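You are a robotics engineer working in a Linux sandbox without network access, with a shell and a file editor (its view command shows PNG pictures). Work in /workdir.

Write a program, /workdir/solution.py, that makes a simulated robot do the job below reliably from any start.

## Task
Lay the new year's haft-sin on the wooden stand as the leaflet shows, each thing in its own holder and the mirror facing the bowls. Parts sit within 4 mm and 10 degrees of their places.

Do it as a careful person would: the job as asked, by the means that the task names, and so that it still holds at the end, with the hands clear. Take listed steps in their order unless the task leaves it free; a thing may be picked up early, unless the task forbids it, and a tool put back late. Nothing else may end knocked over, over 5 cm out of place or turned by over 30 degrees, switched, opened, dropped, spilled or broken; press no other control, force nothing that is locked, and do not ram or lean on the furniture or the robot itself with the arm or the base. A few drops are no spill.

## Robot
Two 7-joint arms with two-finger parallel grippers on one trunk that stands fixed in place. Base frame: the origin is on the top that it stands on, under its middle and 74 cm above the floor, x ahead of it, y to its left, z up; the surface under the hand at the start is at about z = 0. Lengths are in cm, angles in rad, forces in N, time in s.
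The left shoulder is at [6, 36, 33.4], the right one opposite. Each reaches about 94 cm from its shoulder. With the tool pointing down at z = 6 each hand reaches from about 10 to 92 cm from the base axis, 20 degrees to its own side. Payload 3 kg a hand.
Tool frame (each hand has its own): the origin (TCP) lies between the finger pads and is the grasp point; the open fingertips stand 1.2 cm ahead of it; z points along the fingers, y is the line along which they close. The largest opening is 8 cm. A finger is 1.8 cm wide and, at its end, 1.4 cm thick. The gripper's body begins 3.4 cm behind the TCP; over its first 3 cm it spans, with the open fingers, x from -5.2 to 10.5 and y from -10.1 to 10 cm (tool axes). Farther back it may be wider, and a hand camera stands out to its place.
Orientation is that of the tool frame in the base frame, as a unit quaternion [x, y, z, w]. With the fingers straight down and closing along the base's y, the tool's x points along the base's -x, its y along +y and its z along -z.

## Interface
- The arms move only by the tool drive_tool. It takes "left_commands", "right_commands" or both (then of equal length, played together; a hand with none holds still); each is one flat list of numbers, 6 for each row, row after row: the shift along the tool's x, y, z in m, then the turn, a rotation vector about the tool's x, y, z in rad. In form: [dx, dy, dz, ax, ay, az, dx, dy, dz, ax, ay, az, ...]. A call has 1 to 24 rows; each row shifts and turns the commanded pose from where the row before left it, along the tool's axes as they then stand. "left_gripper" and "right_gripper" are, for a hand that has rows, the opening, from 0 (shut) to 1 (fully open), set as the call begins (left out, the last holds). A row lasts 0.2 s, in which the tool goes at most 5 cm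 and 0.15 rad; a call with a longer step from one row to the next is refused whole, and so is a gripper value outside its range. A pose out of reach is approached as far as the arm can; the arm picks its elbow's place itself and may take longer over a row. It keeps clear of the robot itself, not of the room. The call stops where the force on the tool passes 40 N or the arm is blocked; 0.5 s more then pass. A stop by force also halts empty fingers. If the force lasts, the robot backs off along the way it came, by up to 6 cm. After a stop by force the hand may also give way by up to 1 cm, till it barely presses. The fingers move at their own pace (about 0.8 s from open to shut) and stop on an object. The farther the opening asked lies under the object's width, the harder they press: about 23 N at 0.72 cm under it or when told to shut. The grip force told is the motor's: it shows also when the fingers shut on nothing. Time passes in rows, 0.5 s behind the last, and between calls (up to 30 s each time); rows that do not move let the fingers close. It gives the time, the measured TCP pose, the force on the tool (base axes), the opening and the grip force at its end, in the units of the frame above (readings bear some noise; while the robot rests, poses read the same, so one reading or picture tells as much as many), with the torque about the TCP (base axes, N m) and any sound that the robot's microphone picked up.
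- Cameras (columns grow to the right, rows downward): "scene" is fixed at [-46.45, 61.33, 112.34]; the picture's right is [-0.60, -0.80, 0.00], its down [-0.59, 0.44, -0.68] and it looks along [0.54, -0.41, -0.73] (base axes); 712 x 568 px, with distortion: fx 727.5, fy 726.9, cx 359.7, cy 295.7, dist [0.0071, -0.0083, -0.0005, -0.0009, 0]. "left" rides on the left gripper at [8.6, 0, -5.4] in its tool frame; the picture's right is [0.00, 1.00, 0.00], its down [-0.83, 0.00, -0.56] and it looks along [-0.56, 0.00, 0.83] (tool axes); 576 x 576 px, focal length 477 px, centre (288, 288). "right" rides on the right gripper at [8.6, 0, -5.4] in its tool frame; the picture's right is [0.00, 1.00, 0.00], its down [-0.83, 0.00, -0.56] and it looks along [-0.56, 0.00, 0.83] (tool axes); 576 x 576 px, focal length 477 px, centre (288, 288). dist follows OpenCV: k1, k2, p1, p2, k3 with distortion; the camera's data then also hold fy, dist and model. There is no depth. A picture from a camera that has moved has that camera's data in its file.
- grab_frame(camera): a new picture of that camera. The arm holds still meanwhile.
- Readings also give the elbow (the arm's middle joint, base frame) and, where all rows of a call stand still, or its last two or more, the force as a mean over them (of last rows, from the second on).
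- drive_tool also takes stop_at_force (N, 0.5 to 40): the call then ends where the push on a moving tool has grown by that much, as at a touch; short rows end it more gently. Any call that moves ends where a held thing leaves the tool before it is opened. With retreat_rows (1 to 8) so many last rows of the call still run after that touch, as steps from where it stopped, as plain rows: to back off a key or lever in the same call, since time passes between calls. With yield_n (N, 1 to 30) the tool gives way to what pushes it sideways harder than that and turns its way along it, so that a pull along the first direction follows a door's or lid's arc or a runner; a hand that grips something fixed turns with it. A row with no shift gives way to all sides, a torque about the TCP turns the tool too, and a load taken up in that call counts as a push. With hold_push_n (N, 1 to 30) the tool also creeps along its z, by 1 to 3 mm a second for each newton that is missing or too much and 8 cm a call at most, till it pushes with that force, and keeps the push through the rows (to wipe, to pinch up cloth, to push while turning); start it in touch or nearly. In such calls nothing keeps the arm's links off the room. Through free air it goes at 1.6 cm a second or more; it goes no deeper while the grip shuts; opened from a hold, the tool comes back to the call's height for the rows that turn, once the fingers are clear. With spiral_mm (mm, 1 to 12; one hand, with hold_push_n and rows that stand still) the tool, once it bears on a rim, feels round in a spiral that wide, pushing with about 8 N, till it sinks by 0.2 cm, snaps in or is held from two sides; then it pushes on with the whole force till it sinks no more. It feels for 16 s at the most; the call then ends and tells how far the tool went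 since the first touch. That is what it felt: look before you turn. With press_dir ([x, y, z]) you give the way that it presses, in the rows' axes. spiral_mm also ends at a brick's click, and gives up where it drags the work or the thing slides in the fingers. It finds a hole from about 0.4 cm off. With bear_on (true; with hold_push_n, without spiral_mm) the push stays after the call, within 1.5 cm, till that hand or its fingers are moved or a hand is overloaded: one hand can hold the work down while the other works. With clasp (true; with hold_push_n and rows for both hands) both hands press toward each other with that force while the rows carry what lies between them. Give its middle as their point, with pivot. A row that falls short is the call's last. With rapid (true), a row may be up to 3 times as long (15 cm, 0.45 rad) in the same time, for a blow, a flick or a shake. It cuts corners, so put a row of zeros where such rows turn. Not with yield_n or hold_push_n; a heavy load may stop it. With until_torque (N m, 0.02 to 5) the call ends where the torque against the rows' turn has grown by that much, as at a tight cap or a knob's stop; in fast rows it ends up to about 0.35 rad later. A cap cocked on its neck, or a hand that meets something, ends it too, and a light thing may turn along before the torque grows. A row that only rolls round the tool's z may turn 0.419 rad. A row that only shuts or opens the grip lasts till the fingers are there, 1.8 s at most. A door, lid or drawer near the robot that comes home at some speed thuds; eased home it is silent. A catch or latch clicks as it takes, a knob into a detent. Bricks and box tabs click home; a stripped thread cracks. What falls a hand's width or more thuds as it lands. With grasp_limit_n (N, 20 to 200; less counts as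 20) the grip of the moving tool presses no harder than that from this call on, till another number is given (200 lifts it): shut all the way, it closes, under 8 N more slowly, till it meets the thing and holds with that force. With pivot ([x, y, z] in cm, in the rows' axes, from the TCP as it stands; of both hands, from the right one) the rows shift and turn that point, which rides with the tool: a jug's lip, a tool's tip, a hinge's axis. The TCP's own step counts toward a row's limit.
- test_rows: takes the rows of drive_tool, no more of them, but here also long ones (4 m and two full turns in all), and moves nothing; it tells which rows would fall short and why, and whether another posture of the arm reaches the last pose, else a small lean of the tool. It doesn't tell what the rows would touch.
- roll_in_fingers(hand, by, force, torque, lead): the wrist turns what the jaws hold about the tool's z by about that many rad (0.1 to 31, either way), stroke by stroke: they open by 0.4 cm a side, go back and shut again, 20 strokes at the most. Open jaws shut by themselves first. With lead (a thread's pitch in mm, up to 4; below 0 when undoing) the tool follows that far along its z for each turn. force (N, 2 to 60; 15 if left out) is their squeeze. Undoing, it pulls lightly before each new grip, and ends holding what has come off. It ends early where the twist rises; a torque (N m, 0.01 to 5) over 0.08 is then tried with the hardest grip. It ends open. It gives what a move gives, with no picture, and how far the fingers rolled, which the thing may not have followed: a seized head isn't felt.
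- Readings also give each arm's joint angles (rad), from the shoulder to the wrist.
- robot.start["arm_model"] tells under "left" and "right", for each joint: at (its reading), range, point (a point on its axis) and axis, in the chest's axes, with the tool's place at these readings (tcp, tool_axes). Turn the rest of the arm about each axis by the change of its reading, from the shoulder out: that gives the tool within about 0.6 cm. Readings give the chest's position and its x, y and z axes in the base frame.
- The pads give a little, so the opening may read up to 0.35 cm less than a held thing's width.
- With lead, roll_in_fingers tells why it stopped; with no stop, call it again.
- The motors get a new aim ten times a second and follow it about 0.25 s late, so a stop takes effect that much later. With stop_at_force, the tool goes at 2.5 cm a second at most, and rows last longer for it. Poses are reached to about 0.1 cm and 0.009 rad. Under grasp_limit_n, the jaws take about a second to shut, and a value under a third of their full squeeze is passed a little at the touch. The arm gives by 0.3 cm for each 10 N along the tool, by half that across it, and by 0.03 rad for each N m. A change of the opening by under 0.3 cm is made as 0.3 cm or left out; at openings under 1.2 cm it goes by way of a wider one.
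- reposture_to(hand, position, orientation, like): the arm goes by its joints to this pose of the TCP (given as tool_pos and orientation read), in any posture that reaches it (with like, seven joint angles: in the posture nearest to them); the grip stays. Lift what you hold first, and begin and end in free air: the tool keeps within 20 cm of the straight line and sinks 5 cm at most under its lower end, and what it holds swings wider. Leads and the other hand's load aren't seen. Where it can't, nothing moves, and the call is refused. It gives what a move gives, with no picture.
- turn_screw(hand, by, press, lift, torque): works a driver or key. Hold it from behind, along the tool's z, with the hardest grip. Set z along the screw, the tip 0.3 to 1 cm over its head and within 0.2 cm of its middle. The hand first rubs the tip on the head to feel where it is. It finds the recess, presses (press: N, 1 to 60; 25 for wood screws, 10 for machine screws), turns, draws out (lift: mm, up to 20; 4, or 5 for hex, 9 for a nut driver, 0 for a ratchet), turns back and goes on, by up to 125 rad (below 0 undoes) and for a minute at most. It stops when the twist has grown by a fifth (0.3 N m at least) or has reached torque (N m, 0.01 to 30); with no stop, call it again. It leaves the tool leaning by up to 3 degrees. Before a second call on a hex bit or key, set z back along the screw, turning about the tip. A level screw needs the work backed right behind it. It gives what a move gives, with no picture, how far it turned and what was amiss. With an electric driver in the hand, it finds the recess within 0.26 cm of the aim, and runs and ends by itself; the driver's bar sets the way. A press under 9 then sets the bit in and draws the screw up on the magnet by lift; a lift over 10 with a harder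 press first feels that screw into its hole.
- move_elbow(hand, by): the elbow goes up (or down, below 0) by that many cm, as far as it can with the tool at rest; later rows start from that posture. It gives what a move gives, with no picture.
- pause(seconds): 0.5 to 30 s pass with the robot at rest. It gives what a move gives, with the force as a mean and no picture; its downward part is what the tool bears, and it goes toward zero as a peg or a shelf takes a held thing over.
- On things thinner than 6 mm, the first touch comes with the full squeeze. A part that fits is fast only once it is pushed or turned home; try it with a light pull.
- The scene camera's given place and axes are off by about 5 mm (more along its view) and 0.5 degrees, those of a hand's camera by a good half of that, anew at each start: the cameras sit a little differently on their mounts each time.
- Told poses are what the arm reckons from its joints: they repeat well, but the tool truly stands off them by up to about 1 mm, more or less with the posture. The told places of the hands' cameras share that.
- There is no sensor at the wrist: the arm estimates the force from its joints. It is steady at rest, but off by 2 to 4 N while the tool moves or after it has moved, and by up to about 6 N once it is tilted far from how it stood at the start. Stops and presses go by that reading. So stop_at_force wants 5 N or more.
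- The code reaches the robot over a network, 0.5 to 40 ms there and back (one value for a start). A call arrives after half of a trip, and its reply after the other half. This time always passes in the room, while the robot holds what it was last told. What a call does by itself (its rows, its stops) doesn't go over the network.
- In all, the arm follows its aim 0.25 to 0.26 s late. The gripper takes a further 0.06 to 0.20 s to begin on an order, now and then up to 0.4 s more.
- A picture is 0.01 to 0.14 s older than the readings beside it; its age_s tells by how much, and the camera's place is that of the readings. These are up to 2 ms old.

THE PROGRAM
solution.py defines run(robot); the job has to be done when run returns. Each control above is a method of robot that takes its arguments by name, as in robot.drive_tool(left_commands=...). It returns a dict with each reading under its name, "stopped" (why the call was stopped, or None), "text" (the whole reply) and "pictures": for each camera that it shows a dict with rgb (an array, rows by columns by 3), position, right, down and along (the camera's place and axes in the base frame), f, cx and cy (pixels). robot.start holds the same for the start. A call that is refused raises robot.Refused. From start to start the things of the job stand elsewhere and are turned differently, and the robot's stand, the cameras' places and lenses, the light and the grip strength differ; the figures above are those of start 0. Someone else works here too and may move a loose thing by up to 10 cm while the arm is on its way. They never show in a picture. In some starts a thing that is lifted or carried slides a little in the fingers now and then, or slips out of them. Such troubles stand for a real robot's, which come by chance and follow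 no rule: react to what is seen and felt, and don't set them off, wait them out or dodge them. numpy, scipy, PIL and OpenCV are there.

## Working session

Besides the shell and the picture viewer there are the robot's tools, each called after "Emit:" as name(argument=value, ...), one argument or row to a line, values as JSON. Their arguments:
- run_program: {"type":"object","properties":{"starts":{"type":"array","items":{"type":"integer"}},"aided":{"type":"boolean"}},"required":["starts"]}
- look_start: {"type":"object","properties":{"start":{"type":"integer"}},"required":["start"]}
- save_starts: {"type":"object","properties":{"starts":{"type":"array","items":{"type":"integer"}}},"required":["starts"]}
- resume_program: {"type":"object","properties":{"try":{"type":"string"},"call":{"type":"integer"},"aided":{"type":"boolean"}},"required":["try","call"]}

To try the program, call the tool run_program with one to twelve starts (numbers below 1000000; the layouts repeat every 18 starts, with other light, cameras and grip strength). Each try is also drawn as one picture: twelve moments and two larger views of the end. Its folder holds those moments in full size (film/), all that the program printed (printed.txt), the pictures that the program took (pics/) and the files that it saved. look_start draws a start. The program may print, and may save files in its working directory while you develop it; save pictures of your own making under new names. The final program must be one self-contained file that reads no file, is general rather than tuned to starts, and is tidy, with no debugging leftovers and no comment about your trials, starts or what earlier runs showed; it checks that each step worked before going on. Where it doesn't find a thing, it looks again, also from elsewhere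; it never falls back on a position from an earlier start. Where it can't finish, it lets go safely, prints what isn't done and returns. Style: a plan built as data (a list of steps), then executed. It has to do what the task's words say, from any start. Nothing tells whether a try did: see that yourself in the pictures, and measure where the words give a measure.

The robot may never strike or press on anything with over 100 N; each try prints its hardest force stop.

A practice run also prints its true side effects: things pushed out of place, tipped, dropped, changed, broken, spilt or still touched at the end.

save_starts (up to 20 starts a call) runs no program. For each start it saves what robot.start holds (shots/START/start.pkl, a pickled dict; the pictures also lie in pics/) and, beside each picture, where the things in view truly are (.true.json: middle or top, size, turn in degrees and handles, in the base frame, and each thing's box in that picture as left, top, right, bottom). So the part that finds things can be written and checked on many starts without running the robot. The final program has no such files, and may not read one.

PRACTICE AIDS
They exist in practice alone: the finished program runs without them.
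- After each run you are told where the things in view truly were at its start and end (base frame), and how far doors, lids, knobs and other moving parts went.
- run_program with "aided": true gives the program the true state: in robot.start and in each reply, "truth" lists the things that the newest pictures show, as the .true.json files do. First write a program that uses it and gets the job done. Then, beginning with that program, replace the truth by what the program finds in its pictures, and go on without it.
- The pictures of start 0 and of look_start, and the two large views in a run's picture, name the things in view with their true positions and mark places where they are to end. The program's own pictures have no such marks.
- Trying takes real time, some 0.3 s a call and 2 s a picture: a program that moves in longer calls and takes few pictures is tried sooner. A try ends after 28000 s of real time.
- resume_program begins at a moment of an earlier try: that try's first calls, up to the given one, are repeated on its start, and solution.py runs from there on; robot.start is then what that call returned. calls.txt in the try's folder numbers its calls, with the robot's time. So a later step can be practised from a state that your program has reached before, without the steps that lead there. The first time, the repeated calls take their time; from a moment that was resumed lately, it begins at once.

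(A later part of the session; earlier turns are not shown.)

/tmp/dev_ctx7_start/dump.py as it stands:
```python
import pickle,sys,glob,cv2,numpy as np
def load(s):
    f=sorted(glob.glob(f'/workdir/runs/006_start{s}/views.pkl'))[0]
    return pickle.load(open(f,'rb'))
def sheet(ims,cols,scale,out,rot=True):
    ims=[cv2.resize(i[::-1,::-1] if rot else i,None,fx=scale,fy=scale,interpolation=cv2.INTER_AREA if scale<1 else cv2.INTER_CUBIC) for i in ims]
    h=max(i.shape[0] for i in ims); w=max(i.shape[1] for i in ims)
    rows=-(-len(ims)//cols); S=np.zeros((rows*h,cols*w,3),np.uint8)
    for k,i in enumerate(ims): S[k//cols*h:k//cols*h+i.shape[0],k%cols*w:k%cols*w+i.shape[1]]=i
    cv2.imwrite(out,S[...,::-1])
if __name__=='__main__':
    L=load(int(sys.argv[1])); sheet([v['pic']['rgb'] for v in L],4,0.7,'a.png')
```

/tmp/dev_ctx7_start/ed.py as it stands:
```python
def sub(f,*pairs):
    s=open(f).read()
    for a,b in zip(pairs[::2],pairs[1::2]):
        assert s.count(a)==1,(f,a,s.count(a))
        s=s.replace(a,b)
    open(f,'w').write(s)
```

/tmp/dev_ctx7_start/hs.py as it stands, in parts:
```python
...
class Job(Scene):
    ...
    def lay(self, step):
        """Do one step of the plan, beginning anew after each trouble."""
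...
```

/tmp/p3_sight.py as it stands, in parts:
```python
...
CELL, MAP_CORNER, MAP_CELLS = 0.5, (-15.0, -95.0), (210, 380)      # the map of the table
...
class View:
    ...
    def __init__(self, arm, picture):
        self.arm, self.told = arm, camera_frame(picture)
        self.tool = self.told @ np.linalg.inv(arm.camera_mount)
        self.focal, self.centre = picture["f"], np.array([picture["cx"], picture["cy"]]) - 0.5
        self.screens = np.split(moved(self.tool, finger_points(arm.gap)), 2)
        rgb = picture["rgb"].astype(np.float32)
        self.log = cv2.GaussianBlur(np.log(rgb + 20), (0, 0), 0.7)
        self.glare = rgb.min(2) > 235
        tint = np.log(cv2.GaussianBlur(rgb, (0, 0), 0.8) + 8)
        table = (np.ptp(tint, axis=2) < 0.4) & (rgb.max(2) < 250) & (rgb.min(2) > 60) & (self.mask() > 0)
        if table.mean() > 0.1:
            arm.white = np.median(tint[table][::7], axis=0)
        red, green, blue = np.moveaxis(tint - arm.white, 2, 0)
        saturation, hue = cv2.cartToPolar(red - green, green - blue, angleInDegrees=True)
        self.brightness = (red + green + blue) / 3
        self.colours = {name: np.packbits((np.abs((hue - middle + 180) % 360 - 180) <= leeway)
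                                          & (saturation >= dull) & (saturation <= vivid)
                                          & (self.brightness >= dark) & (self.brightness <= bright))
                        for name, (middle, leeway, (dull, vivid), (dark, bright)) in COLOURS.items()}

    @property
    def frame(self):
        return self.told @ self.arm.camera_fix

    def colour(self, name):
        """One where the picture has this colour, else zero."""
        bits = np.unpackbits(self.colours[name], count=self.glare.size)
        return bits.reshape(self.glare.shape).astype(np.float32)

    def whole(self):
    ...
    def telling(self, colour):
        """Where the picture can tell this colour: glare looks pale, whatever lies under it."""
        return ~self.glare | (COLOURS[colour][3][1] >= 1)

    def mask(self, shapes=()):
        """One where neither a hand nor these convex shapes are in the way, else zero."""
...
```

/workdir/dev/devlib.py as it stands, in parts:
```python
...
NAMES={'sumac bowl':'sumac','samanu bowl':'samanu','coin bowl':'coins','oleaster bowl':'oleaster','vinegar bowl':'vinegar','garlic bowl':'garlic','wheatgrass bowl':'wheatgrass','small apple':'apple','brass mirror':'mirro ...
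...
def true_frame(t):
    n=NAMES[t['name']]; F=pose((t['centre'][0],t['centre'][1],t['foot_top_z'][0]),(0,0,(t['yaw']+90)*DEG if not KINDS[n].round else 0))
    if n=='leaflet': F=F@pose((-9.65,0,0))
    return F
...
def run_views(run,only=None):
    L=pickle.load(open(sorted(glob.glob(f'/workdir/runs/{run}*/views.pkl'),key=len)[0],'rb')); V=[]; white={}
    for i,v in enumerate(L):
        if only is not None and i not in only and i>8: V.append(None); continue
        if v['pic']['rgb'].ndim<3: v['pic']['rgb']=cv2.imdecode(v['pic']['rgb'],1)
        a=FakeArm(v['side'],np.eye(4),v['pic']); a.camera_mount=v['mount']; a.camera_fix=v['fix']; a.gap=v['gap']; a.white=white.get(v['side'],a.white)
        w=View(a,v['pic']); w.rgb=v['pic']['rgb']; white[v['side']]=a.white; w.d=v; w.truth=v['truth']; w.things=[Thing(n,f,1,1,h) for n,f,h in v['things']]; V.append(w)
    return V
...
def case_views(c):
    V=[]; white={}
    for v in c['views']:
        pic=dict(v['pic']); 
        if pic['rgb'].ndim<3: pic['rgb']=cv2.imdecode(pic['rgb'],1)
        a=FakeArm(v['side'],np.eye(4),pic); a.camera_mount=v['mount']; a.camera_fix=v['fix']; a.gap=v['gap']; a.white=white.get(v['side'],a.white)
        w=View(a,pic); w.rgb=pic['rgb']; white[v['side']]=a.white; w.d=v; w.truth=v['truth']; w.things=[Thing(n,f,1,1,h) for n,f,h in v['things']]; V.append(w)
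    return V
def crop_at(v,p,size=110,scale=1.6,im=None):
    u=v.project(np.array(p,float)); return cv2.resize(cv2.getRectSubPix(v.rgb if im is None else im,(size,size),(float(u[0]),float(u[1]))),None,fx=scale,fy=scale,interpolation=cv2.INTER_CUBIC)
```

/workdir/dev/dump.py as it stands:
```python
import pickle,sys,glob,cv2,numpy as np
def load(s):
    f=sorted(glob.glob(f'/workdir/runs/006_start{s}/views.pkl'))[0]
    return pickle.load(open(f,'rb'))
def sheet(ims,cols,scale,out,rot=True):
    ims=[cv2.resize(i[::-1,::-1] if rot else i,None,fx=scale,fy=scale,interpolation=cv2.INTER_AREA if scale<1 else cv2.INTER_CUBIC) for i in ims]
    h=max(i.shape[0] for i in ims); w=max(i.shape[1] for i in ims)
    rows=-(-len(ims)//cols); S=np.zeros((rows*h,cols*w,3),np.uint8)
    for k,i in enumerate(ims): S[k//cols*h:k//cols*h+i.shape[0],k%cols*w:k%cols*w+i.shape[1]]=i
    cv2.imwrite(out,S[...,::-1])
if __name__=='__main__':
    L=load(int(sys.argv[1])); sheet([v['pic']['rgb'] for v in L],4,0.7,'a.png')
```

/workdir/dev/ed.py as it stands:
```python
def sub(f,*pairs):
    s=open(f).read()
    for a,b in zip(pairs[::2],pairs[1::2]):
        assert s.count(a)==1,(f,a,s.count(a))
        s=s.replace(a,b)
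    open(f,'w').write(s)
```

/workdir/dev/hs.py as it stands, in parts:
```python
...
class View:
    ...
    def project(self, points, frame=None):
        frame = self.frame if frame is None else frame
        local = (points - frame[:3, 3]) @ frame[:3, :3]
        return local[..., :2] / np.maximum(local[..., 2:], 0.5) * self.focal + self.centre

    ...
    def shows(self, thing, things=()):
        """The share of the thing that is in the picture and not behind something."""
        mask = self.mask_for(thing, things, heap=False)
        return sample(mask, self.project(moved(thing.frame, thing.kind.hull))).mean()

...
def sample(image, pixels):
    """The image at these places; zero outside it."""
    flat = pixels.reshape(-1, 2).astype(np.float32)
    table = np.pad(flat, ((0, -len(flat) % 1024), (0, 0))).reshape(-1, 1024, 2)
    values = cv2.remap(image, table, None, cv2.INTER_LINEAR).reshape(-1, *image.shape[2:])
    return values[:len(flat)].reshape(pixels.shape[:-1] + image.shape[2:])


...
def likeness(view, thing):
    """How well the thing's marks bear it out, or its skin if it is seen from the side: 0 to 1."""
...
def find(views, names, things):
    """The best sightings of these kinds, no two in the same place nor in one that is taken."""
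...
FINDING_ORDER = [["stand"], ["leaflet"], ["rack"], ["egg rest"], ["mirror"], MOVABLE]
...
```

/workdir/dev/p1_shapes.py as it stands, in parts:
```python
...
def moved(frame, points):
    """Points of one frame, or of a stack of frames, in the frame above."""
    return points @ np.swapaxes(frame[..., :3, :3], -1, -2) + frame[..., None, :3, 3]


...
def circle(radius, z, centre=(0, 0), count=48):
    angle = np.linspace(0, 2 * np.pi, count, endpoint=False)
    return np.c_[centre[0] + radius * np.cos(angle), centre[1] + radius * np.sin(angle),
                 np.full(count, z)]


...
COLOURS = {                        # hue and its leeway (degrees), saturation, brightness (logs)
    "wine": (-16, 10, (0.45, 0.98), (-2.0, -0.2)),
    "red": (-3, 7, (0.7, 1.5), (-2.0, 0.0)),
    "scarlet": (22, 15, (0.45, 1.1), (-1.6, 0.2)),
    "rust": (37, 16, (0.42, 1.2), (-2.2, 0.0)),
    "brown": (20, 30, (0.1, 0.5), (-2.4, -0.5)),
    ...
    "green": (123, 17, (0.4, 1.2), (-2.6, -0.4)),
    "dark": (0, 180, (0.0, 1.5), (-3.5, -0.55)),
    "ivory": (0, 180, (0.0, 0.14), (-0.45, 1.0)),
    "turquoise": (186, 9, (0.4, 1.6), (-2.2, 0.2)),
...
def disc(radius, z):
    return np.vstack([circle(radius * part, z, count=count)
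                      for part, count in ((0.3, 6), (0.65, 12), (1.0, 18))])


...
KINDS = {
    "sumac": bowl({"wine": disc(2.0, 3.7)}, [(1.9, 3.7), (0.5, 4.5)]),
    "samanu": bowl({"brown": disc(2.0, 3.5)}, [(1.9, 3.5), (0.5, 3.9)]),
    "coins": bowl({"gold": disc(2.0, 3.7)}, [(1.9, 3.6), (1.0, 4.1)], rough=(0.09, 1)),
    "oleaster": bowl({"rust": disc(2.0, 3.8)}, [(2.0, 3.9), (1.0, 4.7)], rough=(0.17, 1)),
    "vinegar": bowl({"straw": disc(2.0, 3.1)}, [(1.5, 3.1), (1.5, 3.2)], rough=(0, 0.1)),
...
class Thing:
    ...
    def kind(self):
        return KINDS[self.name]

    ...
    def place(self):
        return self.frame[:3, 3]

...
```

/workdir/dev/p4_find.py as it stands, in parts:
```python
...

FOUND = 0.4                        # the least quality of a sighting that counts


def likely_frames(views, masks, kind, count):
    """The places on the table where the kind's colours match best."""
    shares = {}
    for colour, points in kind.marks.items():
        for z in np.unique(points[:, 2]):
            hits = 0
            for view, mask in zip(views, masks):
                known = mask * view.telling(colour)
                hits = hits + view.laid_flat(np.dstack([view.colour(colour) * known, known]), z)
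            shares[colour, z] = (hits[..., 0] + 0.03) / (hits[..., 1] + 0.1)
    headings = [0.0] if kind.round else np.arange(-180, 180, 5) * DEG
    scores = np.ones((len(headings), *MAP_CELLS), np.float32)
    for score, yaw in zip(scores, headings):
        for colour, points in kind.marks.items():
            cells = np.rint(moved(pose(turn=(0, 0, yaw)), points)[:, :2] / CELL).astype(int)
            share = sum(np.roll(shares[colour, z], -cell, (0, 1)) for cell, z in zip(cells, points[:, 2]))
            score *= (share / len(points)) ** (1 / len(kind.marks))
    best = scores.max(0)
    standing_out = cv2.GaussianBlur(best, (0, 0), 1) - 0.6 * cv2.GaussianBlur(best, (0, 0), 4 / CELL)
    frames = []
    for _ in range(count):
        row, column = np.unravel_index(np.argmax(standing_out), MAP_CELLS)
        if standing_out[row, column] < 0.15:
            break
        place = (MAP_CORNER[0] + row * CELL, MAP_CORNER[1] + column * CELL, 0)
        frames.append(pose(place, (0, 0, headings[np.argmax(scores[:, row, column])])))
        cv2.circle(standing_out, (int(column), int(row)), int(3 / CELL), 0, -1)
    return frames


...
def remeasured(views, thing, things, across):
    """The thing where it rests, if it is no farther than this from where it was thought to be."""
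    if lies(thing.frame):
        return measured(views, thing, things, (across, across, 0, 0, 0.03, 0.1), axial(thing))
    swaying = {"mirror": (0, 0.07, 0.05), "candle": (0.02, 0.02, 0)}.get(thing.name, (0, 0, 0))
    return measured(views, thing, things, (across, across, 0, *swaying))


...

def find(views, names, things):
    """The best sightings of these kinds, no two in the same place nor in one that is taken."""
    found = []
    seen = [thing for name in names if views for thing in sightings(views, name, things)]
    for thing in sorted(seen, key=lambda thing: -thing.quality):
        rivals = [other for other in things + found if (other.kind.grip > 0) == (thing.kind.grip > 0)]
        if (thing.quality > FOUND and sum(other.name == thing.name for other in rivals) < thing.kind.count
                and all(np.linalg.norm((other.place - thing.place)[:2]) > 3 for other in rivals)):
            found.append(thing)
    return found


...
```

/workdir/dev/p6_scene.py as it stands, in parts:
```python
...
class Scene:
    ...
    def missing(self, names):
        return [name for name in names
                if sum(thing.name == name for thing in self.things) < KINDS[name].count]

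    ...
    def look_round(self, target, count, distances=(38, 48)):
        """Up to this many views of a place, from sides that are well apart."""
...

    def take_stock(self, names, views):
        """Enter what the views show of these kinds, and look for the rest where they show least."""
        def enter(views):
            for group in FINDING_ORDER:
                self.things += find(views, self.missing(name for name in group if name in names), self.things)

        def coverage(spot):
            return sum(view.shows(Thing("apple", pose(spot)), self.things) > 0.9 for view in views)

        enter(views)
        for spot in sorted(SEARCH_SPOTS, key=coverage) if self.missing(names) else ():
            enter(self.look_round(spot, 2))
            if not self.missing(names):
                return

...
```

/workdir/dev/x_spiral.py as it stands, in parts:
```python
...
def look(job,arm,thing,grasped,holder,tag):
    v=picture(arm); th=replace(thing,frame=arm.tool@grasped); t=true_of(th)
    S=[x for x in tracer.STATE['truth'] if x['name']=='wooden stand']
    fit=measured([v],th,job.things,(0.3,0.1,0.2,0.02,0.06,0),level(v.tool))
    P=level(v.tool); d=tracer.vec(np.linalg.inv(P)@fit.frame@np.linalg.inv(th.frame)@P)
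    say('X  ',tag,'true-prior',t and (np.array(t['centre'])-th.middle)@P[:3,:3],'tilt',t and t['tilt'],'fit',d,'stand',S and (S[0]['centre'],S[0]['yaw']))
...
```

View /workdir/dev/a.png

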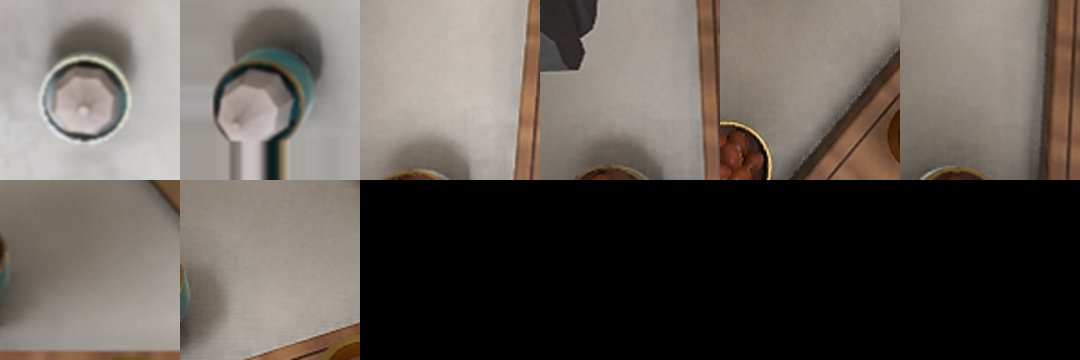

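```bash
cd /workdir/dev; export OMP_NUM_THREADS=1 OPENBLAS_NUM_THREADS=1; cat > t_garlic.py <<'E'
from devlib import *
import os
out=[]
for f in sorted(glob.glob('/workdir/runs/02[1-6]_*/views.pkl')):
    run=f.split('/')[3]; V=run_views(run,only=set(range(17)))[:17]
    fix={s:[w for w in V if w.arm.side==s][-1].arm.camera_fix for s in('left','right')}
    T=[t for v in V[:16] for t in v.truth if t['name']=='garlic bowl'][0]; th=Thing('garlic',true_frame(T)); row=[]
    for v in V[:16]:
        v.arm.camera_fix=fix[v.arm.side]
        if v.shows(th,V[16].things[:5])>.97:
            tint=np.log(cv2.GaussianBlur(v.rgb.astype('f4'),(0,0),.8)+8)-v.arm.white
            r,g,b=np.moveaxis(sample(tint,v.project(moved(th.frame,disc(1.5,4.2)))),-1,0)
            ring=sample(tint,v.project(moved(th.frame,circle(2.35,3.5,count=24)))).mean(-1)
            row.append(np.r_[np.median(r-g),np.median(g-b),np.percentile((r+g+b)/3,[20,80]),np.percentile(ring,[30,70]),likeness(v,th)])
    print(run,len(row),*np.array(row)[:2],'like',np.array(row)[:,-1] if row else '')
E
python t_garlic.py 2>&1 | cut -c1-200
```

```text
021_start3 3 [ 0.05 -0.01 -0.1   0.09 -1.17 -0.9   1.  ] [ 0.05 -0.01 -0.22  0.06 -0.81 -0.54  0.86] like [1.   0.86 0.54]
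021_start4 4 [ 0.04 -0.02 -0.09  0.15 -0.97 -0.65  0.95] [ 0.04 -0.02 -0.1   0.13 -1.04 -0.61  0.94] like [0.95 0.94 0.94 1.  ]
022_start0 4 [ 0.05 -0.01 -0.07  0.08 -1.29 -0.91  1.  ] [ 0.04 -0.01 -0.08  0.05 -1.31 -1.16  1.  ] like [1.   1.   0.95 0.91]
022_start1 3 [ 0.1   0.04 -0.53 -0.41 -2.16 -1.93  0.68] [ 0.09  0.05 -0.45 -0.34 -2.   -1.41  0.97] like [0.68 0.97 0.9 ]
022_start2 1 [ 0.04 -0.02  0.03  0.19 -0.87 -0.49  0.91] like [0.91]
022_start5 3 [ 0.04 -0.02 -0.07  0.14 -1.56 -1.14  1.  ] [ 0.06  0.01 -0.45 -0.23 -1.02 -0.57  0.87] like [1.   0.87 1.  ]
022_start6 1 [ 0.04  0.   -0.05  0.18 -0.04  0.23  0.29] like [0.29]
022_start7 3 [ 0.04 -0.02 -0.05  0.22 -1.44 -1.34  1.  ] [ 0.04 -0.02 -0.13  0.13 -1.49 -1.31  1.  ] like [1.  1.  0.7]
022_start8 1 [ 0.04 -0.02 -0.1   0.08 -0.76 -0.38  0.77] like [0.77]
023_start10 2 [ 0.04 -0.02 -0.1   0.07 -0.95 -0.69  1.  ] [ 0.04 -0.02  0.03  0.17 -1.43 -1.25  1.  ] like [1. 1.]
023_start12 3 [ 0.04 -0.01 -0.05  0.12 -0.82 -0.25  0.76] [ 0.03 -0.05  0.07  0.27 -0.71 -0.14  0.62] like [0.76 0.62 0.88]
023_start14 6 [ 0.04 -0.   -0.05  0.11 -1.44 -1.06  1.  ] [ 0.04 -0.02  0.08  0.19 -1.44 -1.18  1.  ] like [1.   1.   0.73 1.   1.   0.96]
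023_start16 1 [ 0.04 -0.03 -0.15 -0.03 -1.11 -0.46  0.87] like [0.87]
023_start17 8 [ 0.03 -0.02 -0.12  0.16 -0.37  0.02  0.5 ] [ 0.03 -0.04 -0.23  0.15 -0.71 -0.    0.74] like [0.5  0.74 0.77 0.7  0.76 0.98 1.   0.83]
023_start8 1 [ 0.04 -0.02 -0.09  0.11 -1.4  -1.16  1.  ] like [1.]
024_start0 4 [ 0.05 -0.01 -0.11  0.09 -1.32 -0.89  1.  ] [ 0.05 -0.   -0.08  0.05 -1.29 -1.12  1.  ] like [1.   1.   0.95 0.9 ]
024_start10 2 [ 0.04 -0.02 -0.1   0.06 -0.87 -0.72  1.  ] [ 0.04 -0.02  0.02  0.17 -1.36 -1.2   1.  ] like [1. 1.]
024_start11 2 [ 0.04 -0.02 -0.09  0.1  -0.92 -0.49  0.87] [ 0.04 -0.01  0.02  0.23 -1.17 -0.67  1.  ] like [0.87 1.  ]
024_start7 3 [ 0.04 -0.02 -0.03  0.21 -1.49 -1.36  1.  ] [ 0.05 -0.02 -0.13  0.13 -1.51 -1.35  1.  ] like [1.  1.  0.7]
024_start8 1 [ 0.04 -0.02 -0.1   0.07 -0.84 -0.44  0.79] like [0.79]
024_start9 8 [ 0.04 -0.01  0.08  0.19 -1.01 -0.76  1.  ] [ 0.05 -0.01 -0.14  0.07 -0.94 -0.68  0.99] like [1.   0.99 0.95 0.91 0.67 0.98 0.92 1.  ]
025_start12 3 [ 0.04 -0.01 -0.05  0.13 -0.9  -0.23  0.74] [ 0.02 -0.04  0.07  0.27 -0.73 -0.18  0.73] like [0.74 0.73 0.84]
025_start13 2 [ 0.05 -0.   -0.19  0.04 -0.28  0.02  0.18] [ 0.03 -0.04 -0.1   0.24 -0.52 -0.2   0.55] like [0.18 0.55]
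025_start14 7 [ 0.04 -0.   -0.04  0.08 -1.51 -1.08  1.  ] [ 0.03 -0.02  0.08  0.2  -1.4  -1.18  1.  ] like [1.   1.   0.79 1.   1.   0.93 0.94]
025_start15 2 [ 0.05 -0.   -0.24 -0.12 -1.5  -1.14  1.  ] [ 0.05  0.   -0.13 -0.03 -1.62 -1.45  1.  ] like [1. 1.]
025_start8 1 [ 0.04 -0.02 -0.1   0.1  -0.91 -0.4   0.78] like [0.78]
025_start9 8 [ 0.04 -0.01  0.07  0.2  -1.05 -0.81  0.96] [ 0.05 -0.01 -0.14  0.09 -1.07 -0.76  0.95] like [0.96 0.95 0.97 0.97 0.63 0.98 0.91 1.  ]
026_start12 2 [ 0.04 -0.01 -0.06  0.14 -0.86 -0.28  0.77] [ 0.02 -0.05  0.06  0.27 -0.73 -0.14  0.67] like [0.77 0.67]
026_start15 2 [ 0.05 -0.01 -0.23 -0.11 -1.52 -1.05  1.  ] [ 0.04  0.   -0.11 -0.04 -1.64 -1.47  1.  ] like [1. 1.]
```

```bash
cd /workdir/dev; export OMP_NUM_THREADS=1 OPENBLAS_NUM_THREADS=1; cat > mk_survey.py <<'E'
# keep the survey views of earlier runs in a small file per run
import pickle,glob,os
os.makedirs('sv',exist_ok=True)
for f in sorted(glob.glob('/workdir/runs/0[2-9]*/views.pkl')):
    run=f.split('/')[3]
    if run<'021' or os.path.exists(f'sv/{run}.pkl'): continue
    L=pickle.load(open(f,'rb')); pickle.dump(L[:19],open(f'sv/{run}.pkl','wb'))
E
python mk_survey.py; cat >> devlib.py <<'E'
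def survey_views(run):
    L=pickle.load(open(f'/workdir/dev/sv/{run}.pkl','rb')); V=case_views(dict(views=L))
    n=next(i for i,v in enumerate(V) if len(v.things)>1); n=min(n,16)
    fix={s:[w for w in V if w.arm.side==s][-1].arm.camera_fix for s in('left','right')}
    for v in V: v.arm.camera_fix=fix[v.arm.side]
    return V[:n],V[-1].things,pickle.load(open("/workdir/dev/lay.pkl","rb"))[int(run.split('start')[1])%18]
SURVEYS=[f.split('/')[-1][:-4] for f in sorted(glob.glob('/workdir/dev/sv/*.pkl'))]
E
cat > t_garlic.py <<'E'
from devlib import *
seen=set()
for run in SURVEYS:
    if run.split('_')[1] in seen: continue
    seen.add(run.split('_')[1]); V,things,T=survey_views(run)
    th=Thing('garlic',true_frame([t for t in T if t['name']=='garlic bowl'][0])); row=[]; tab=[]
    for v in V:
        if v.shows(th,things[:5])>.97:
            iv=v.colour('ivory'); px=v.project(moved(th.frame,disc(1.5,4.2))); k=sample((~v.glare).astype('f4'),px)>.99
            ring=v.project(moved(th.frame,circle(2.35,3.5,count=24)))
            row.append([sample(iv,px).mean(),k.mean(),sample(v.colour('dark'),ring).mean()])
            tab.append(iv[(v.colour('pale')*v.mask())>0].mean())
    row=np.array(row); print(run,'ivory',row[:,0],'noglare',row[:,1].min().round(2),'dark',row[:,2],'table',np.max(tab).round(2))
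E
python - <<'E'
from ed import sub
sub('p1_shapes.py','''"ivory": (0, 180, (0.0, 0.14), (-0.45, 1.0)),''','''"ivory": (-20, 50, (0.025, 0.16), (-0.7, 0.9)),''')
sub('p3_sight.py','''        return bits.reshape(self.glare.shape).astype(np.float32)
''','''        image = bits.reshape(self.glare.shape).astype(np.float32)
        return cv2.dilate(image, np.ones((3, 3))) if name == "dark" else image
''')
E
./build.sh; python t_garlic.py 2>&1 | cut -c1-200
```

```text
021_start3 ivory [0.88 0.91 0.28] noglare 1.0 dark [1.   1.   0.92] table 0.03
021_start4 ivory [1.   0.99 0.54 0.26] noglare 1.0 dark [0.94 0.9  0.88 1.  ] table 0.09
022_start0 ivory [0.98 0.94 0.97 0.95] noglare 1.0 dark [1.   1.   0.8  0.73] table 0.02
022_start1 ivory [0.94 0.75 0.32] noglare 1.0 dark [1.   1.   0.75] table 0.12
022_start2 ivory [0.94] noglare 1.0 dark [0.99] table 0.05
022_start5 ivory [0.93 0.89 0.71] noglare 1.0 dark [1.   0.89 1.  ] table 0.01
022_start6 ivory [0.42] noglare 0.89 dark [0.07] table 0.02
022_start7 ivory [0.95 1.   0.36] noglare 1.0 dark [1.   1.   0.76] table 0.09
022_start8 ivory [0.98] noglare 1.0 dark [0.8] table 0.03
023_start10 ivory [1. 1.] noglare 1.0 dark [1. 1.] table 0.02
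023_start12 ivory [0.98 0.71 0.76] noglare 1.0 dark [0.86 0.54 0.74] table 0.03
023_start14 ivory [0.87 0.77 0.99 0.9  0.83 0.91] noglare 0.94 dark [1.   0.95 0.45 1.   0.98 0.85] table 0.02
023_start16 ivory [0.91] noglare 1.0 dark [0.95] table 0.02
Traceback (most recent call last):
  File "/workdir/dev/t_garlic.py", line 6, in <module>
    th=Thing('garlic',true_frame([t for t in T if t['name']=='garlic bowl'][0])); row=[]; tab=[]
                                 ~~~~~~~~~~~~~~~~~~~~~~~~~~~~~~~~~~~~~~~~~~^^^
IndexError: list index out of range
```

```bash
cd /workdir/dev; export OMP_NUM_THREADS=1 OPENBLAS_NUM_THREADS=1; python - <<'E'
from ed import sub
sub('devlib.py','''    return V[:n],V[-1].things,pickle.load(open("/workdir/dev/lay.pkl","rb"))[int(run.split('start')[1])%18]''','''    T=[]
    for x in [x for v in V[:n] for x in v.truth]:
        if not any(x['name']==t['name'] and np.allclose(x['centre'],t['centre'],atol=.5) for t in T): T.append(x)
    return V[:n],V[-1].things,T''')
E
python - <<'E'
from devlib import *
ims=[]
for run in ('022_start6','025_start13','021_start3','021_start4','022_start1','022_start7','023_start17'):
    V,things,T=survey_views(run)
    th=Thing('garlic',true_frame([t for t in T if t['name']=='garlic bowl'][0]))
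    vs=[v for v in V if v.shows(th,things[:5])>.9]; vs.sort(key=lambda v:likeness(v,th))
    for v in vs[:2]:
        im=v.rgb.copy(); o=np.dstack([v.colour('ivory')*255,v.colour('dark')*255,v.colour('turquoise')*255]).astype('u1')
        ims+=[crop_at(v,th.middle,80,1.7),crop_at(v,th.middle,80,1.7,o)]; print(run,'%.2f'%likeness(v,th),end='; ')
sheet(ims,8,1,'a.png')
E
```

```text
022_start6 0.24; 022_start6 0.95; 025_start13 0.38; 025_start13 0.69; 021_start3 0.58; 021_start3 1.00; 021_start4 0.56; 021_start4 0.81; 022_start1 0.58; 022_start1 0.95; 022_start7 0.63; 022_start7 0.79; 023_start17 0.71; 023_start17 0.82; 
```

View /workdir/dev/a.png

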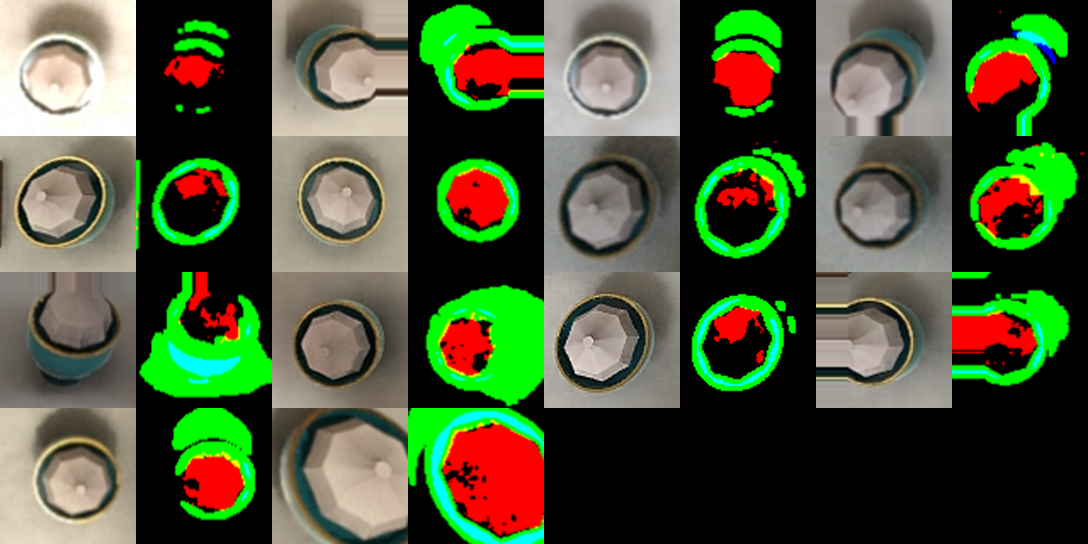

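```bash
cd /workdir/dev; export OMP_NUM_THREADS=1 OPENBLAS_NUM_THREADS=1; python - <<'E'
from ed import sub
sub('p1_shapes.py','''"ivory": (-20, 50, (0.025, 0.16), (-0.7, 0.9)),''','''"ivory": (-35, 65, (0.025, 0.16), (-0.7, 0.9)),''',
'''    "dark": (0, 180, (0.0, 1.5), (-3.5, -0.55)),
''','')
sub('p3_sight.py','''        image = bits.reshape(self.glare.shape).astype(np.float32)
        return cv2.dilate(image, np.ones((3, 3))) if name == "dark" else image
''','''        return bits.reshape(self.glare.shape).astype(np.float32)
''','''in COLOURS.items()}

''','''in COLOURS.items()}
        lines = cv2.morphologyEx(self.brightness, cv2.MORPH_BLACKHAT, np.ones((7, 7))) > 0.2
        dark = (lines | (self.brightness < -0.55)).astype(np.uint8)
        self.colours["dark"] = np.packbits(cv2.dilate(dark, np.ones((3, 3))))

''','''~self.glare | (COLOURS[colour][3][1] >= 1)''','''~self.glare | (colour == "pale")''')
E
./build.sh; python t_garlic.py 2>&1 | cut -c1-200
cat > t_survey.py <<'E'
from devlib import *
runs=[r for r in SURVEYS if len(sys.argv)<2 or eval(sys.argv[1])]
for run in runs:
    V,things,T=survey_views(run); things=[t for t in things if t.name=='stand']; t0=time.process_time()
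    miss=lambda g:[n for n in g if sum(t.name==n for t in things)<KINDS[n].count]
    for g in FINDING_ORDER: things+=find(V,miss(g),things)
    out=[]
    for th in things[1:]:
        tr=[t for t in T if NAMES.get(t['name'])==th.name]
        e=min([np.linalg.norm(true_frame(t)[:2,3]-th.place[:2]) for t in tr],default=99)
        if e>.5 or th.quality<.7: out.append(f'{th.name} e{e:.1f} q{th.quality:.2f} a{th.agreed:.2f}')
    print(run,'missing',miss(KINDS),out,'%.0fs'%(time.process_time()-t0),flush=True)
E
(python t_survey.py "SURVEYS.index(r)%2==0" > a.txt & python t_survey.py "SURVEYS.index(r)%2==1" > b.txt; wait); sort a.txt b.txt
```

```text
021_start3 ivory [0.88 0.91 0.8 ] noglare 1.0 dark [1.   1.   0.99] table 0.04
021_start4 ivory [1.   0.99 0.94 0.96] noglare 1.0 dark [0.99 0.92 0.98 1.  ] table 0.11
022_start0 ivory [0.98 0.94 0.97 0.95] noglare 1.0 dark [1.   1.   0.82 0.77] table 0.03
022_start1 ivory [0.94 0.75 0.32] noglare 1.0 dark [1.   1.   0.75] table 0.17
022_start2 ivory [0.97] noglare 1.0 dark [1.] table 0.06
022_start5 ivory [1.   0.89 0.93] noglare 1.0 dark [1.  0.9 1. ] table 0.01
022_start6 ivory [0.42] noglare 0.89 dark [0.19] table 0.02
022_start7 ivory [0.95 1.   0.92] noglare 1.0 dark [1.   1.   0.83] table 0.13
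022_start8 ivory [1.] noglare 1.0 dark [0.9] table 0.03
023_start10 ivory [1. 1.] noglare 1.0 dark [1. 1.] table 0.03
023_start12 ivory [0.98 1.   0.76] noglare 1.0 dark [1.   0.62 0.74] table 0.04
023_start14 ivory [0.87 0.77 0.99 0.9  0.83 0.98] noglare 0.94 dark [1.   1.   0.61 1.   1.   0.9 ] table 0.04
023_start16 ivory [0.97] noglare 1.0 dark [1.] table 0.02
023_start17 ivory [0.89 0.95 0.86 0.93 0.81 1.   0.98 0.94] noglare 1.0 dark [0.58 0.68 0.72 0.56 0.55 0.86 0.94 0.82] table 0.05
024_start11 ivory [1.   0.97] noglare 0.89 dark [1. 1.] table 0.04
024_start9 ivory [0.89 0.97 0.97 0.97 0.93 0.89] noglare 1.0 dark [1.   1.   0.97 0.65 0.95 1.  ] table 0.03
025_start13 ivory [0.86 1.  ] noglare 1.0 dark [0.38 0.47] table 0.05
025_start15 ivory [0.86 0.88] noglare 1.0 dark [1. 1.] table 0.03
021_start3 missing [] ['leaflet e99.0 q1.00 a0.75', 'wheatgrass e0.3 q0.62 a0.62'] 4s
021_start4 missing [] ['leaflet e99.0 q0.92 a0.82', 'coins e0.3 q0.62 a0.54', 'oleaster e0.2 q0.58 a0.64'] 5s
022_start0 missing [] ['candle e0.1 q0.65 a0.86'] 5s
022_start1 missing [] ['leaflet e99.0 q0.85 a0.77', 'samanu e0.7 q0.67 a0.58', 'coins e0.0 q0.55 a0.38'] 5s
022_start2 missing [] ['leaflet e99.0 q1.00 a0.77', 'sumac e0.2 q0.67 a0.75', 'garlic e0.1 q0.65 a0.46'] 4s
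022_start5 missing [] ['leaflet e99.0 q0.99 a0.91', 'rack e99.0 q0.78 a0.58', 'egg rest e99.0 q1.00 a0.92', 'mirror e0.3 q0.66 a0.87', 'candle e0.6 q0.80 a0.56', 'blue egg e0.1 q0.69 a0.48'] 4s
022_start6 missing [] ['leaflet e0.6 q0.94 a0.69', 'vinegar e0.6 q1.00 a0.87', 'blue egg e0.6 q1.00 a0.74'] 4s
022_start7 missing [] ['samanu e0.1 q0.46 a0.45'] 4s
022_start8 missing [] ['rack e0.7 q0.99 a0.84', 'egg rest e0.6 q1.00 a0.84', 'vinegar e0.7 q1.00 a0.85', 'sumac e0.6 q0.86 a0.60', 'blue egg e0.5 q0.69 a0.48'] 4s
023_start10 missing ['wheatgrass'] ['leaflet e99.0 q1.00 a0.79', 'rack e0.9 q0.85 a0.61', 'mirror e0.3 q0.64 a0.57', 'oleaster e0.5 q0.96 a0.68', 'vinegar e0.8 q0.71 a0.50', 'candle e0.7 q0.69 a0.49', 'samanu e0.6 q0.68 a0.48', 'blue egg e0.7 q0.64 a0.45'] 4s
023_start12 missing [] ['blue egg e0.3 q0.70 a0.49'] 5s
023_start14 missing [] ['rack e99.0 q1.00 a0.74'] 4s
023_start16 missing [] ['leaflet e99.0 q1.00 a0.85', 'vinegar e0.5 q1.00 a0.94', 'wheatgrass e0.2 q0.45 a0.68'] 5s
023_start17 missing [] ['egg rest e0.6 q1.00 a0.95', 'blue egg e0.5 q0.81 a0.56', 'yellow egg e0.5 q0.78 a0.54', 'vinegar e0.7 q0.65 a0.71'] 4s
023_start8 missing [] ['blue egg e0.1 q0.61 a0.42'] 4s
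024_start0 missing [] [] 4s
024_start10 missing [] ['leaflet e99.0 q1.00 a0.77', 'rack e0.9 q0.92 a0.65', 'mirror e0.4 q0.59 a0.54', 'oleaster e0.6 q0.78 a0.60', 'apple e0.7 q0.70 a0.49', 'blue egg e0.7 q0.69 a0.48', 'candle e0.2 q0.69 a0.48', 'samanu e0.6 q0.65 a0.45', 'wheatgrass e0.7 q0.43 a0.28'] 4s
024_start11 missing [] ['garlic e0.1 q0.68 a0.47', 'blue egg e0.1 q0.50 a0.35'] 4s
024_start7 missing ['samanu'] [] 4s
024_start8 missing [] [] 4s
024_start9 missing [] ['leaflet e99.0 q1.00 a0.73', 'rack e99.0 q0.75 a0.54', 'mirror e0.1 q0.66 a0.74', 'blue egg e0.4 q0.70 a0.49'] 4s
025_start12 missing [] [] 4s
025_start13 missing ['coins'] ['leaflet e0.7 q0.98 a0.82', 'garlic e0.6 q0.71 a0.57'] 4s
025_start14 missing [] ['rack e99.0 q1.00 a0.76'] 4s
025_start15 missing [] ['oleaster e0.2 q0.59 a0.85'] 4s
025_start8 missing [] ['blue egg e0.0 q0.70 a0.49', 'wheatgrass e0.1 q0.69 a0.44'] 4s
025_start9 missing [] ['leaflet e99.0 q1.00 a0.75', 'rack e99.0 q0.73 a0.52', 'mirror e0.3 q0.51 a0.59', 'blue egg e0.1 q0.66 a0.46'] 4s
026_start12 missing [] [] 4s
026_start15 missing [] ['leaflet e1.1 q1.00 a0.81'] 4s
```

```bash
cd /workdir/dev; python - <<'E'
from ed import sub
sub('p4_find.py','''def find(views, names, things):''','''def find(views, names, things, least=FOUND):''',
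'''if (thing.quality > FOUND and sum(''','''if (thing.quality > least and sum(''',
'''FOUND = 0.4                        # the least quality of a sighting that counts
''','''HINT, FOUND, SURE = 0.2, 0.4, 0.55     # a sighting's quality: worth a closer look, enough, in no doubt
''',
'''    standing_out = cv2.GaussianBlur(best, (0, 0), 1) - 0.6 * cv2.GaussianBlur(best, (0, 0), 4 / CELL)
''','''    standing_out = cv2.GaussianBlur(best, (0, 0), 1) - 0.6 * cv2.GaussianBlur(best, (0, 0), 4 / CELL)
''')
sub('p6_scene.py','''                self.things += find(views, self.missing(name for name in group if name in names), self.things)
''','''                found = find(views, self.missing(name for name in group if name in names), self.things, HINT)
                self.things += [thing for thing in found if self.confirmed(thing)]
''','''    def take_stock(self, names, views):''','''    def confirmed(self, thing):
        """Whether a sighting is good, or else is borne out by a closer look."""
        views = self.look_round(thing.middle, 2) if thing.kind.grip and thing.quality < SURE else []
        if views:
            seen = remeasured(views, thing, self.things, 0.7)
            thing.frame, thing.quality = seen.frame, seen.quality
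        return thing.quality > FOUND

    def take_stock(self, names, views):''')
E
grep -n MAP_CELLS p3_sight.py | head -2; grep -c "refused" ../runs/02[456]*/trace.txt; grep -h "NO TRAVEL" ../runs/02[456]*/trace.txt | head -30; sed -n 404,409p ../runs/025_start13/calls.txt | cut -c1-300
```

```text
5:CELL, MAP_CORNER, MAP_CELLS = 0.5, (-15.0, -95.0), (210, 380)      # the map of the table
88:        flat = cv2.warpPerspective(image, lens @ self.frame[:3, :3].T @ cells, MAP_CELLS[::-1],
../runs/024_start0/trace.txt:0
../runs/024_start10/trace.txt:0
../runs/024_start11/trace.txt:0
../runs/024_start7/trace.txt:0
../runs/024_start8/trace.txt:0
../runs/024_start9/trace.txt:0
../runs/025_start12/trace.txt:0
../runs/025_start13/trace.txt:80
../runs/025_start14/trace.txt:1
../runs/025_start15/trace.txt:180
../runs/025_start8/trace.txt:0
../runs/025_start9/trace.txt:40
../runs/026_start12/trace.txt:2
../runs/026_start15/trace.txt:0
   NO TRAVEL right [ 0.44 -0.48  0.08  2.02  0.05  1.58  1.53] [ 0.43 -0.95  1.41  2.35  1.01  1.26  1.53]
   NO TRAVEL right [ 0.28 -0.55  0.16  2.03  0.14  1.59  1.66] [ 0.28 -1.28  1.38  2.27  1.23  1.53  1.66]
   NO TRAVEL right [ 0.33 -0.5   0.1   2.01  0.08  1.59  1.54] [ 0.36 -1.18  1.28  2.16  1.09  1.58  1.55]
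   NO TRAVEL right [ 0.18 -0.5   0.1   2.01  0.08  1.6   1.88] [ 0.21 -1.3   1.38  2.23  1.24  1.55  1.89]
   NO TRAVEL right [ 0.66 -0.47  0.1   2.02  0.05  1.57  1.54] [ 0.69 -0.7   1.24  2.29  0.71  1.21  1.55]
   NO TRAVEL right [ 0.21 -0.51  0.08  2.01  0.07  1.6   1.73] [ 0.21 -1.31  1.27  2.07  1.2   1.7   1.74]
   NO TRAVEL right [ 1.01 -0.44  0.12  2.04  0.04  1.54  1.78] [ 1.07 -0.25  0.93  2.48  0.27  0.83  1.8 ]
   NO TRAVEL right [ 0.22 -0.5   0.1   1.99  0.08  1.62  1.63] [ 0.25 -1.23  1.18  1.88  1.11  1.82  1.65]
   NO TRAVEL right [ 0.07 -0.51  0.07  2.    0.07  1.61  1.93] [ 0.07 -1.43  1.24  2.01  1.29  1.8   1.93]
   NO TRAVEL right [ 0.5  -0.45  0.02  2.    0.02  1.6   1.51] [ 0.54 -0.97  1.19  2.02  0.88  1.6   1.53]
   NO TRAVEL right [ 0.72 -0.45  0.08  2.02  0.02  1.57  2.01] [ 0.72 -0.37  1.25  2.24  0.4   1.06  2.01]
   NO TRAVEL right [ 1.42 -0.41  0.01  2.01 -0.    1.54 -1.48] [ 1.83  0.    0.12  2.12 -0.    1.01 -3.55]
   NO TRAVEL right [ 0.05 -0.61  0.21  1.96  0.23  1.66  1.84] [ 0.05 -1.32  1.15  1.76  1.23  1.92  1.84]
   NO TRAVEL right [ 1.54 -0.43  0.07  2.05  0.02  1.53  1.69] [ 1.54 -0.33  0.55  2.43  0.2   1.    1.69]
   NO TRAVEL right [-0.08 -1.32  1.17  1.68  1.26  1.93  2.05] [ 1.61 -0.23  0.41  2.55  0.13  0.8   1.66]
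   NO TRAVEL right [ 0.32 -0.24 -0.01  2.4   0.21  1.17  0.74] [-0.89  0.94  1.59  2.19 -1.02  1.23 -3.23]
   NO TRAVEL right [ 0.38 -0.24 -0.06  2.4   0.19  1.17  0.75] [-0.89  0.93  1.6   2.2  -1.02  1.23 -3.23]
   NO TRAVEL right [ 0.43 -0.48  0.07  2.02  0.06  1.58  1.53] [ 0.42 -1.01  1.42  2.33  1.06  1.29  1.53]
   NO TRAVEL right [ 0.29 -0.59  0.23  2.04  0.21  1.59  1.68] [ 0.29 -1.3   1.39  2.26  1.25  1.53  1.68]
   NO TRAVEL right [ 0.35 -0.54  0.17  2.01  0.13  1.6   1.56] [ 0.36 -1.2   1.3   2.14  1.12  1.59  1.56]
   NO TRAVEL right [ 0.16 -0.5   0.11  2.    0.09  1.61  1.87] [ 0.21 -1.39  1.37  2.22  1.31  1.62  1.89]
   NO TRAVEL right [ 0.67 -0.47  0.07  2.02  0.04  1.58  1.55] [ 0.66 -0.73  1.28  2.28  0.75  1.22  1.55]
   NO TRAVEL right [ 1.03 -0.43  0.12  2.04  0.04  1.53  1.83] [ 1.08 -0.21  0.94  2.47  0.23  0.81  1.85]
   NO TRAVEL right [ 0.21 -0.5   0.08  2.    0.07  1.61  1.76] [ 0.22 -1.3   1.29  2.06  1.2   1.68  1.76]
   NO TRAVEL right [ 0.24 -0.5   0.08  1.99  0.08  1.62  1.67] [ 0.25 -1.24  1.19  1.86  1.13  1.82  1.67]
   NO TRAVEL right [ 0.49 -0.48  0.1   2.    0.07  1.6   1.53] [ 0.53 -0.98  1.22  2.01  0.89  1.59  1.55]
   NO TRAVEL right [ 0.09 -0.51  0.07  2.    0.08  1.61  1.96] [ 0.09 -1.42  1.25  2.    1.3   1.79  1.96]
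   NO TRAVEL right [ 1.51 -0.41  0.04  2.01  0.01  1.54 -2.78] [ 1.8   0.03  0.17  2.11 -0.01  1.   -3.53]
   NO TRAVEL right [ 0.04 -0.51  0.1   1.99  0.09  1.61  1.86] [ 0.07 -1.29  1.19  1.75  1.21  1.88  1.88]
   NO TRAVEL right [ 0.56 -0.47  0.11  2.01  0.09  1.59  1.6 ] [ 0.59 -0.8   1.01  2.17  0.92  1.48  1.61]
404 634.7 s reposture_to
405 637.4 s reposture_to
406 640.4 s reposture_to
407 642.4 s reposture_to
408 643.2 s reposture_to
409 644.3 s reposture_to
```

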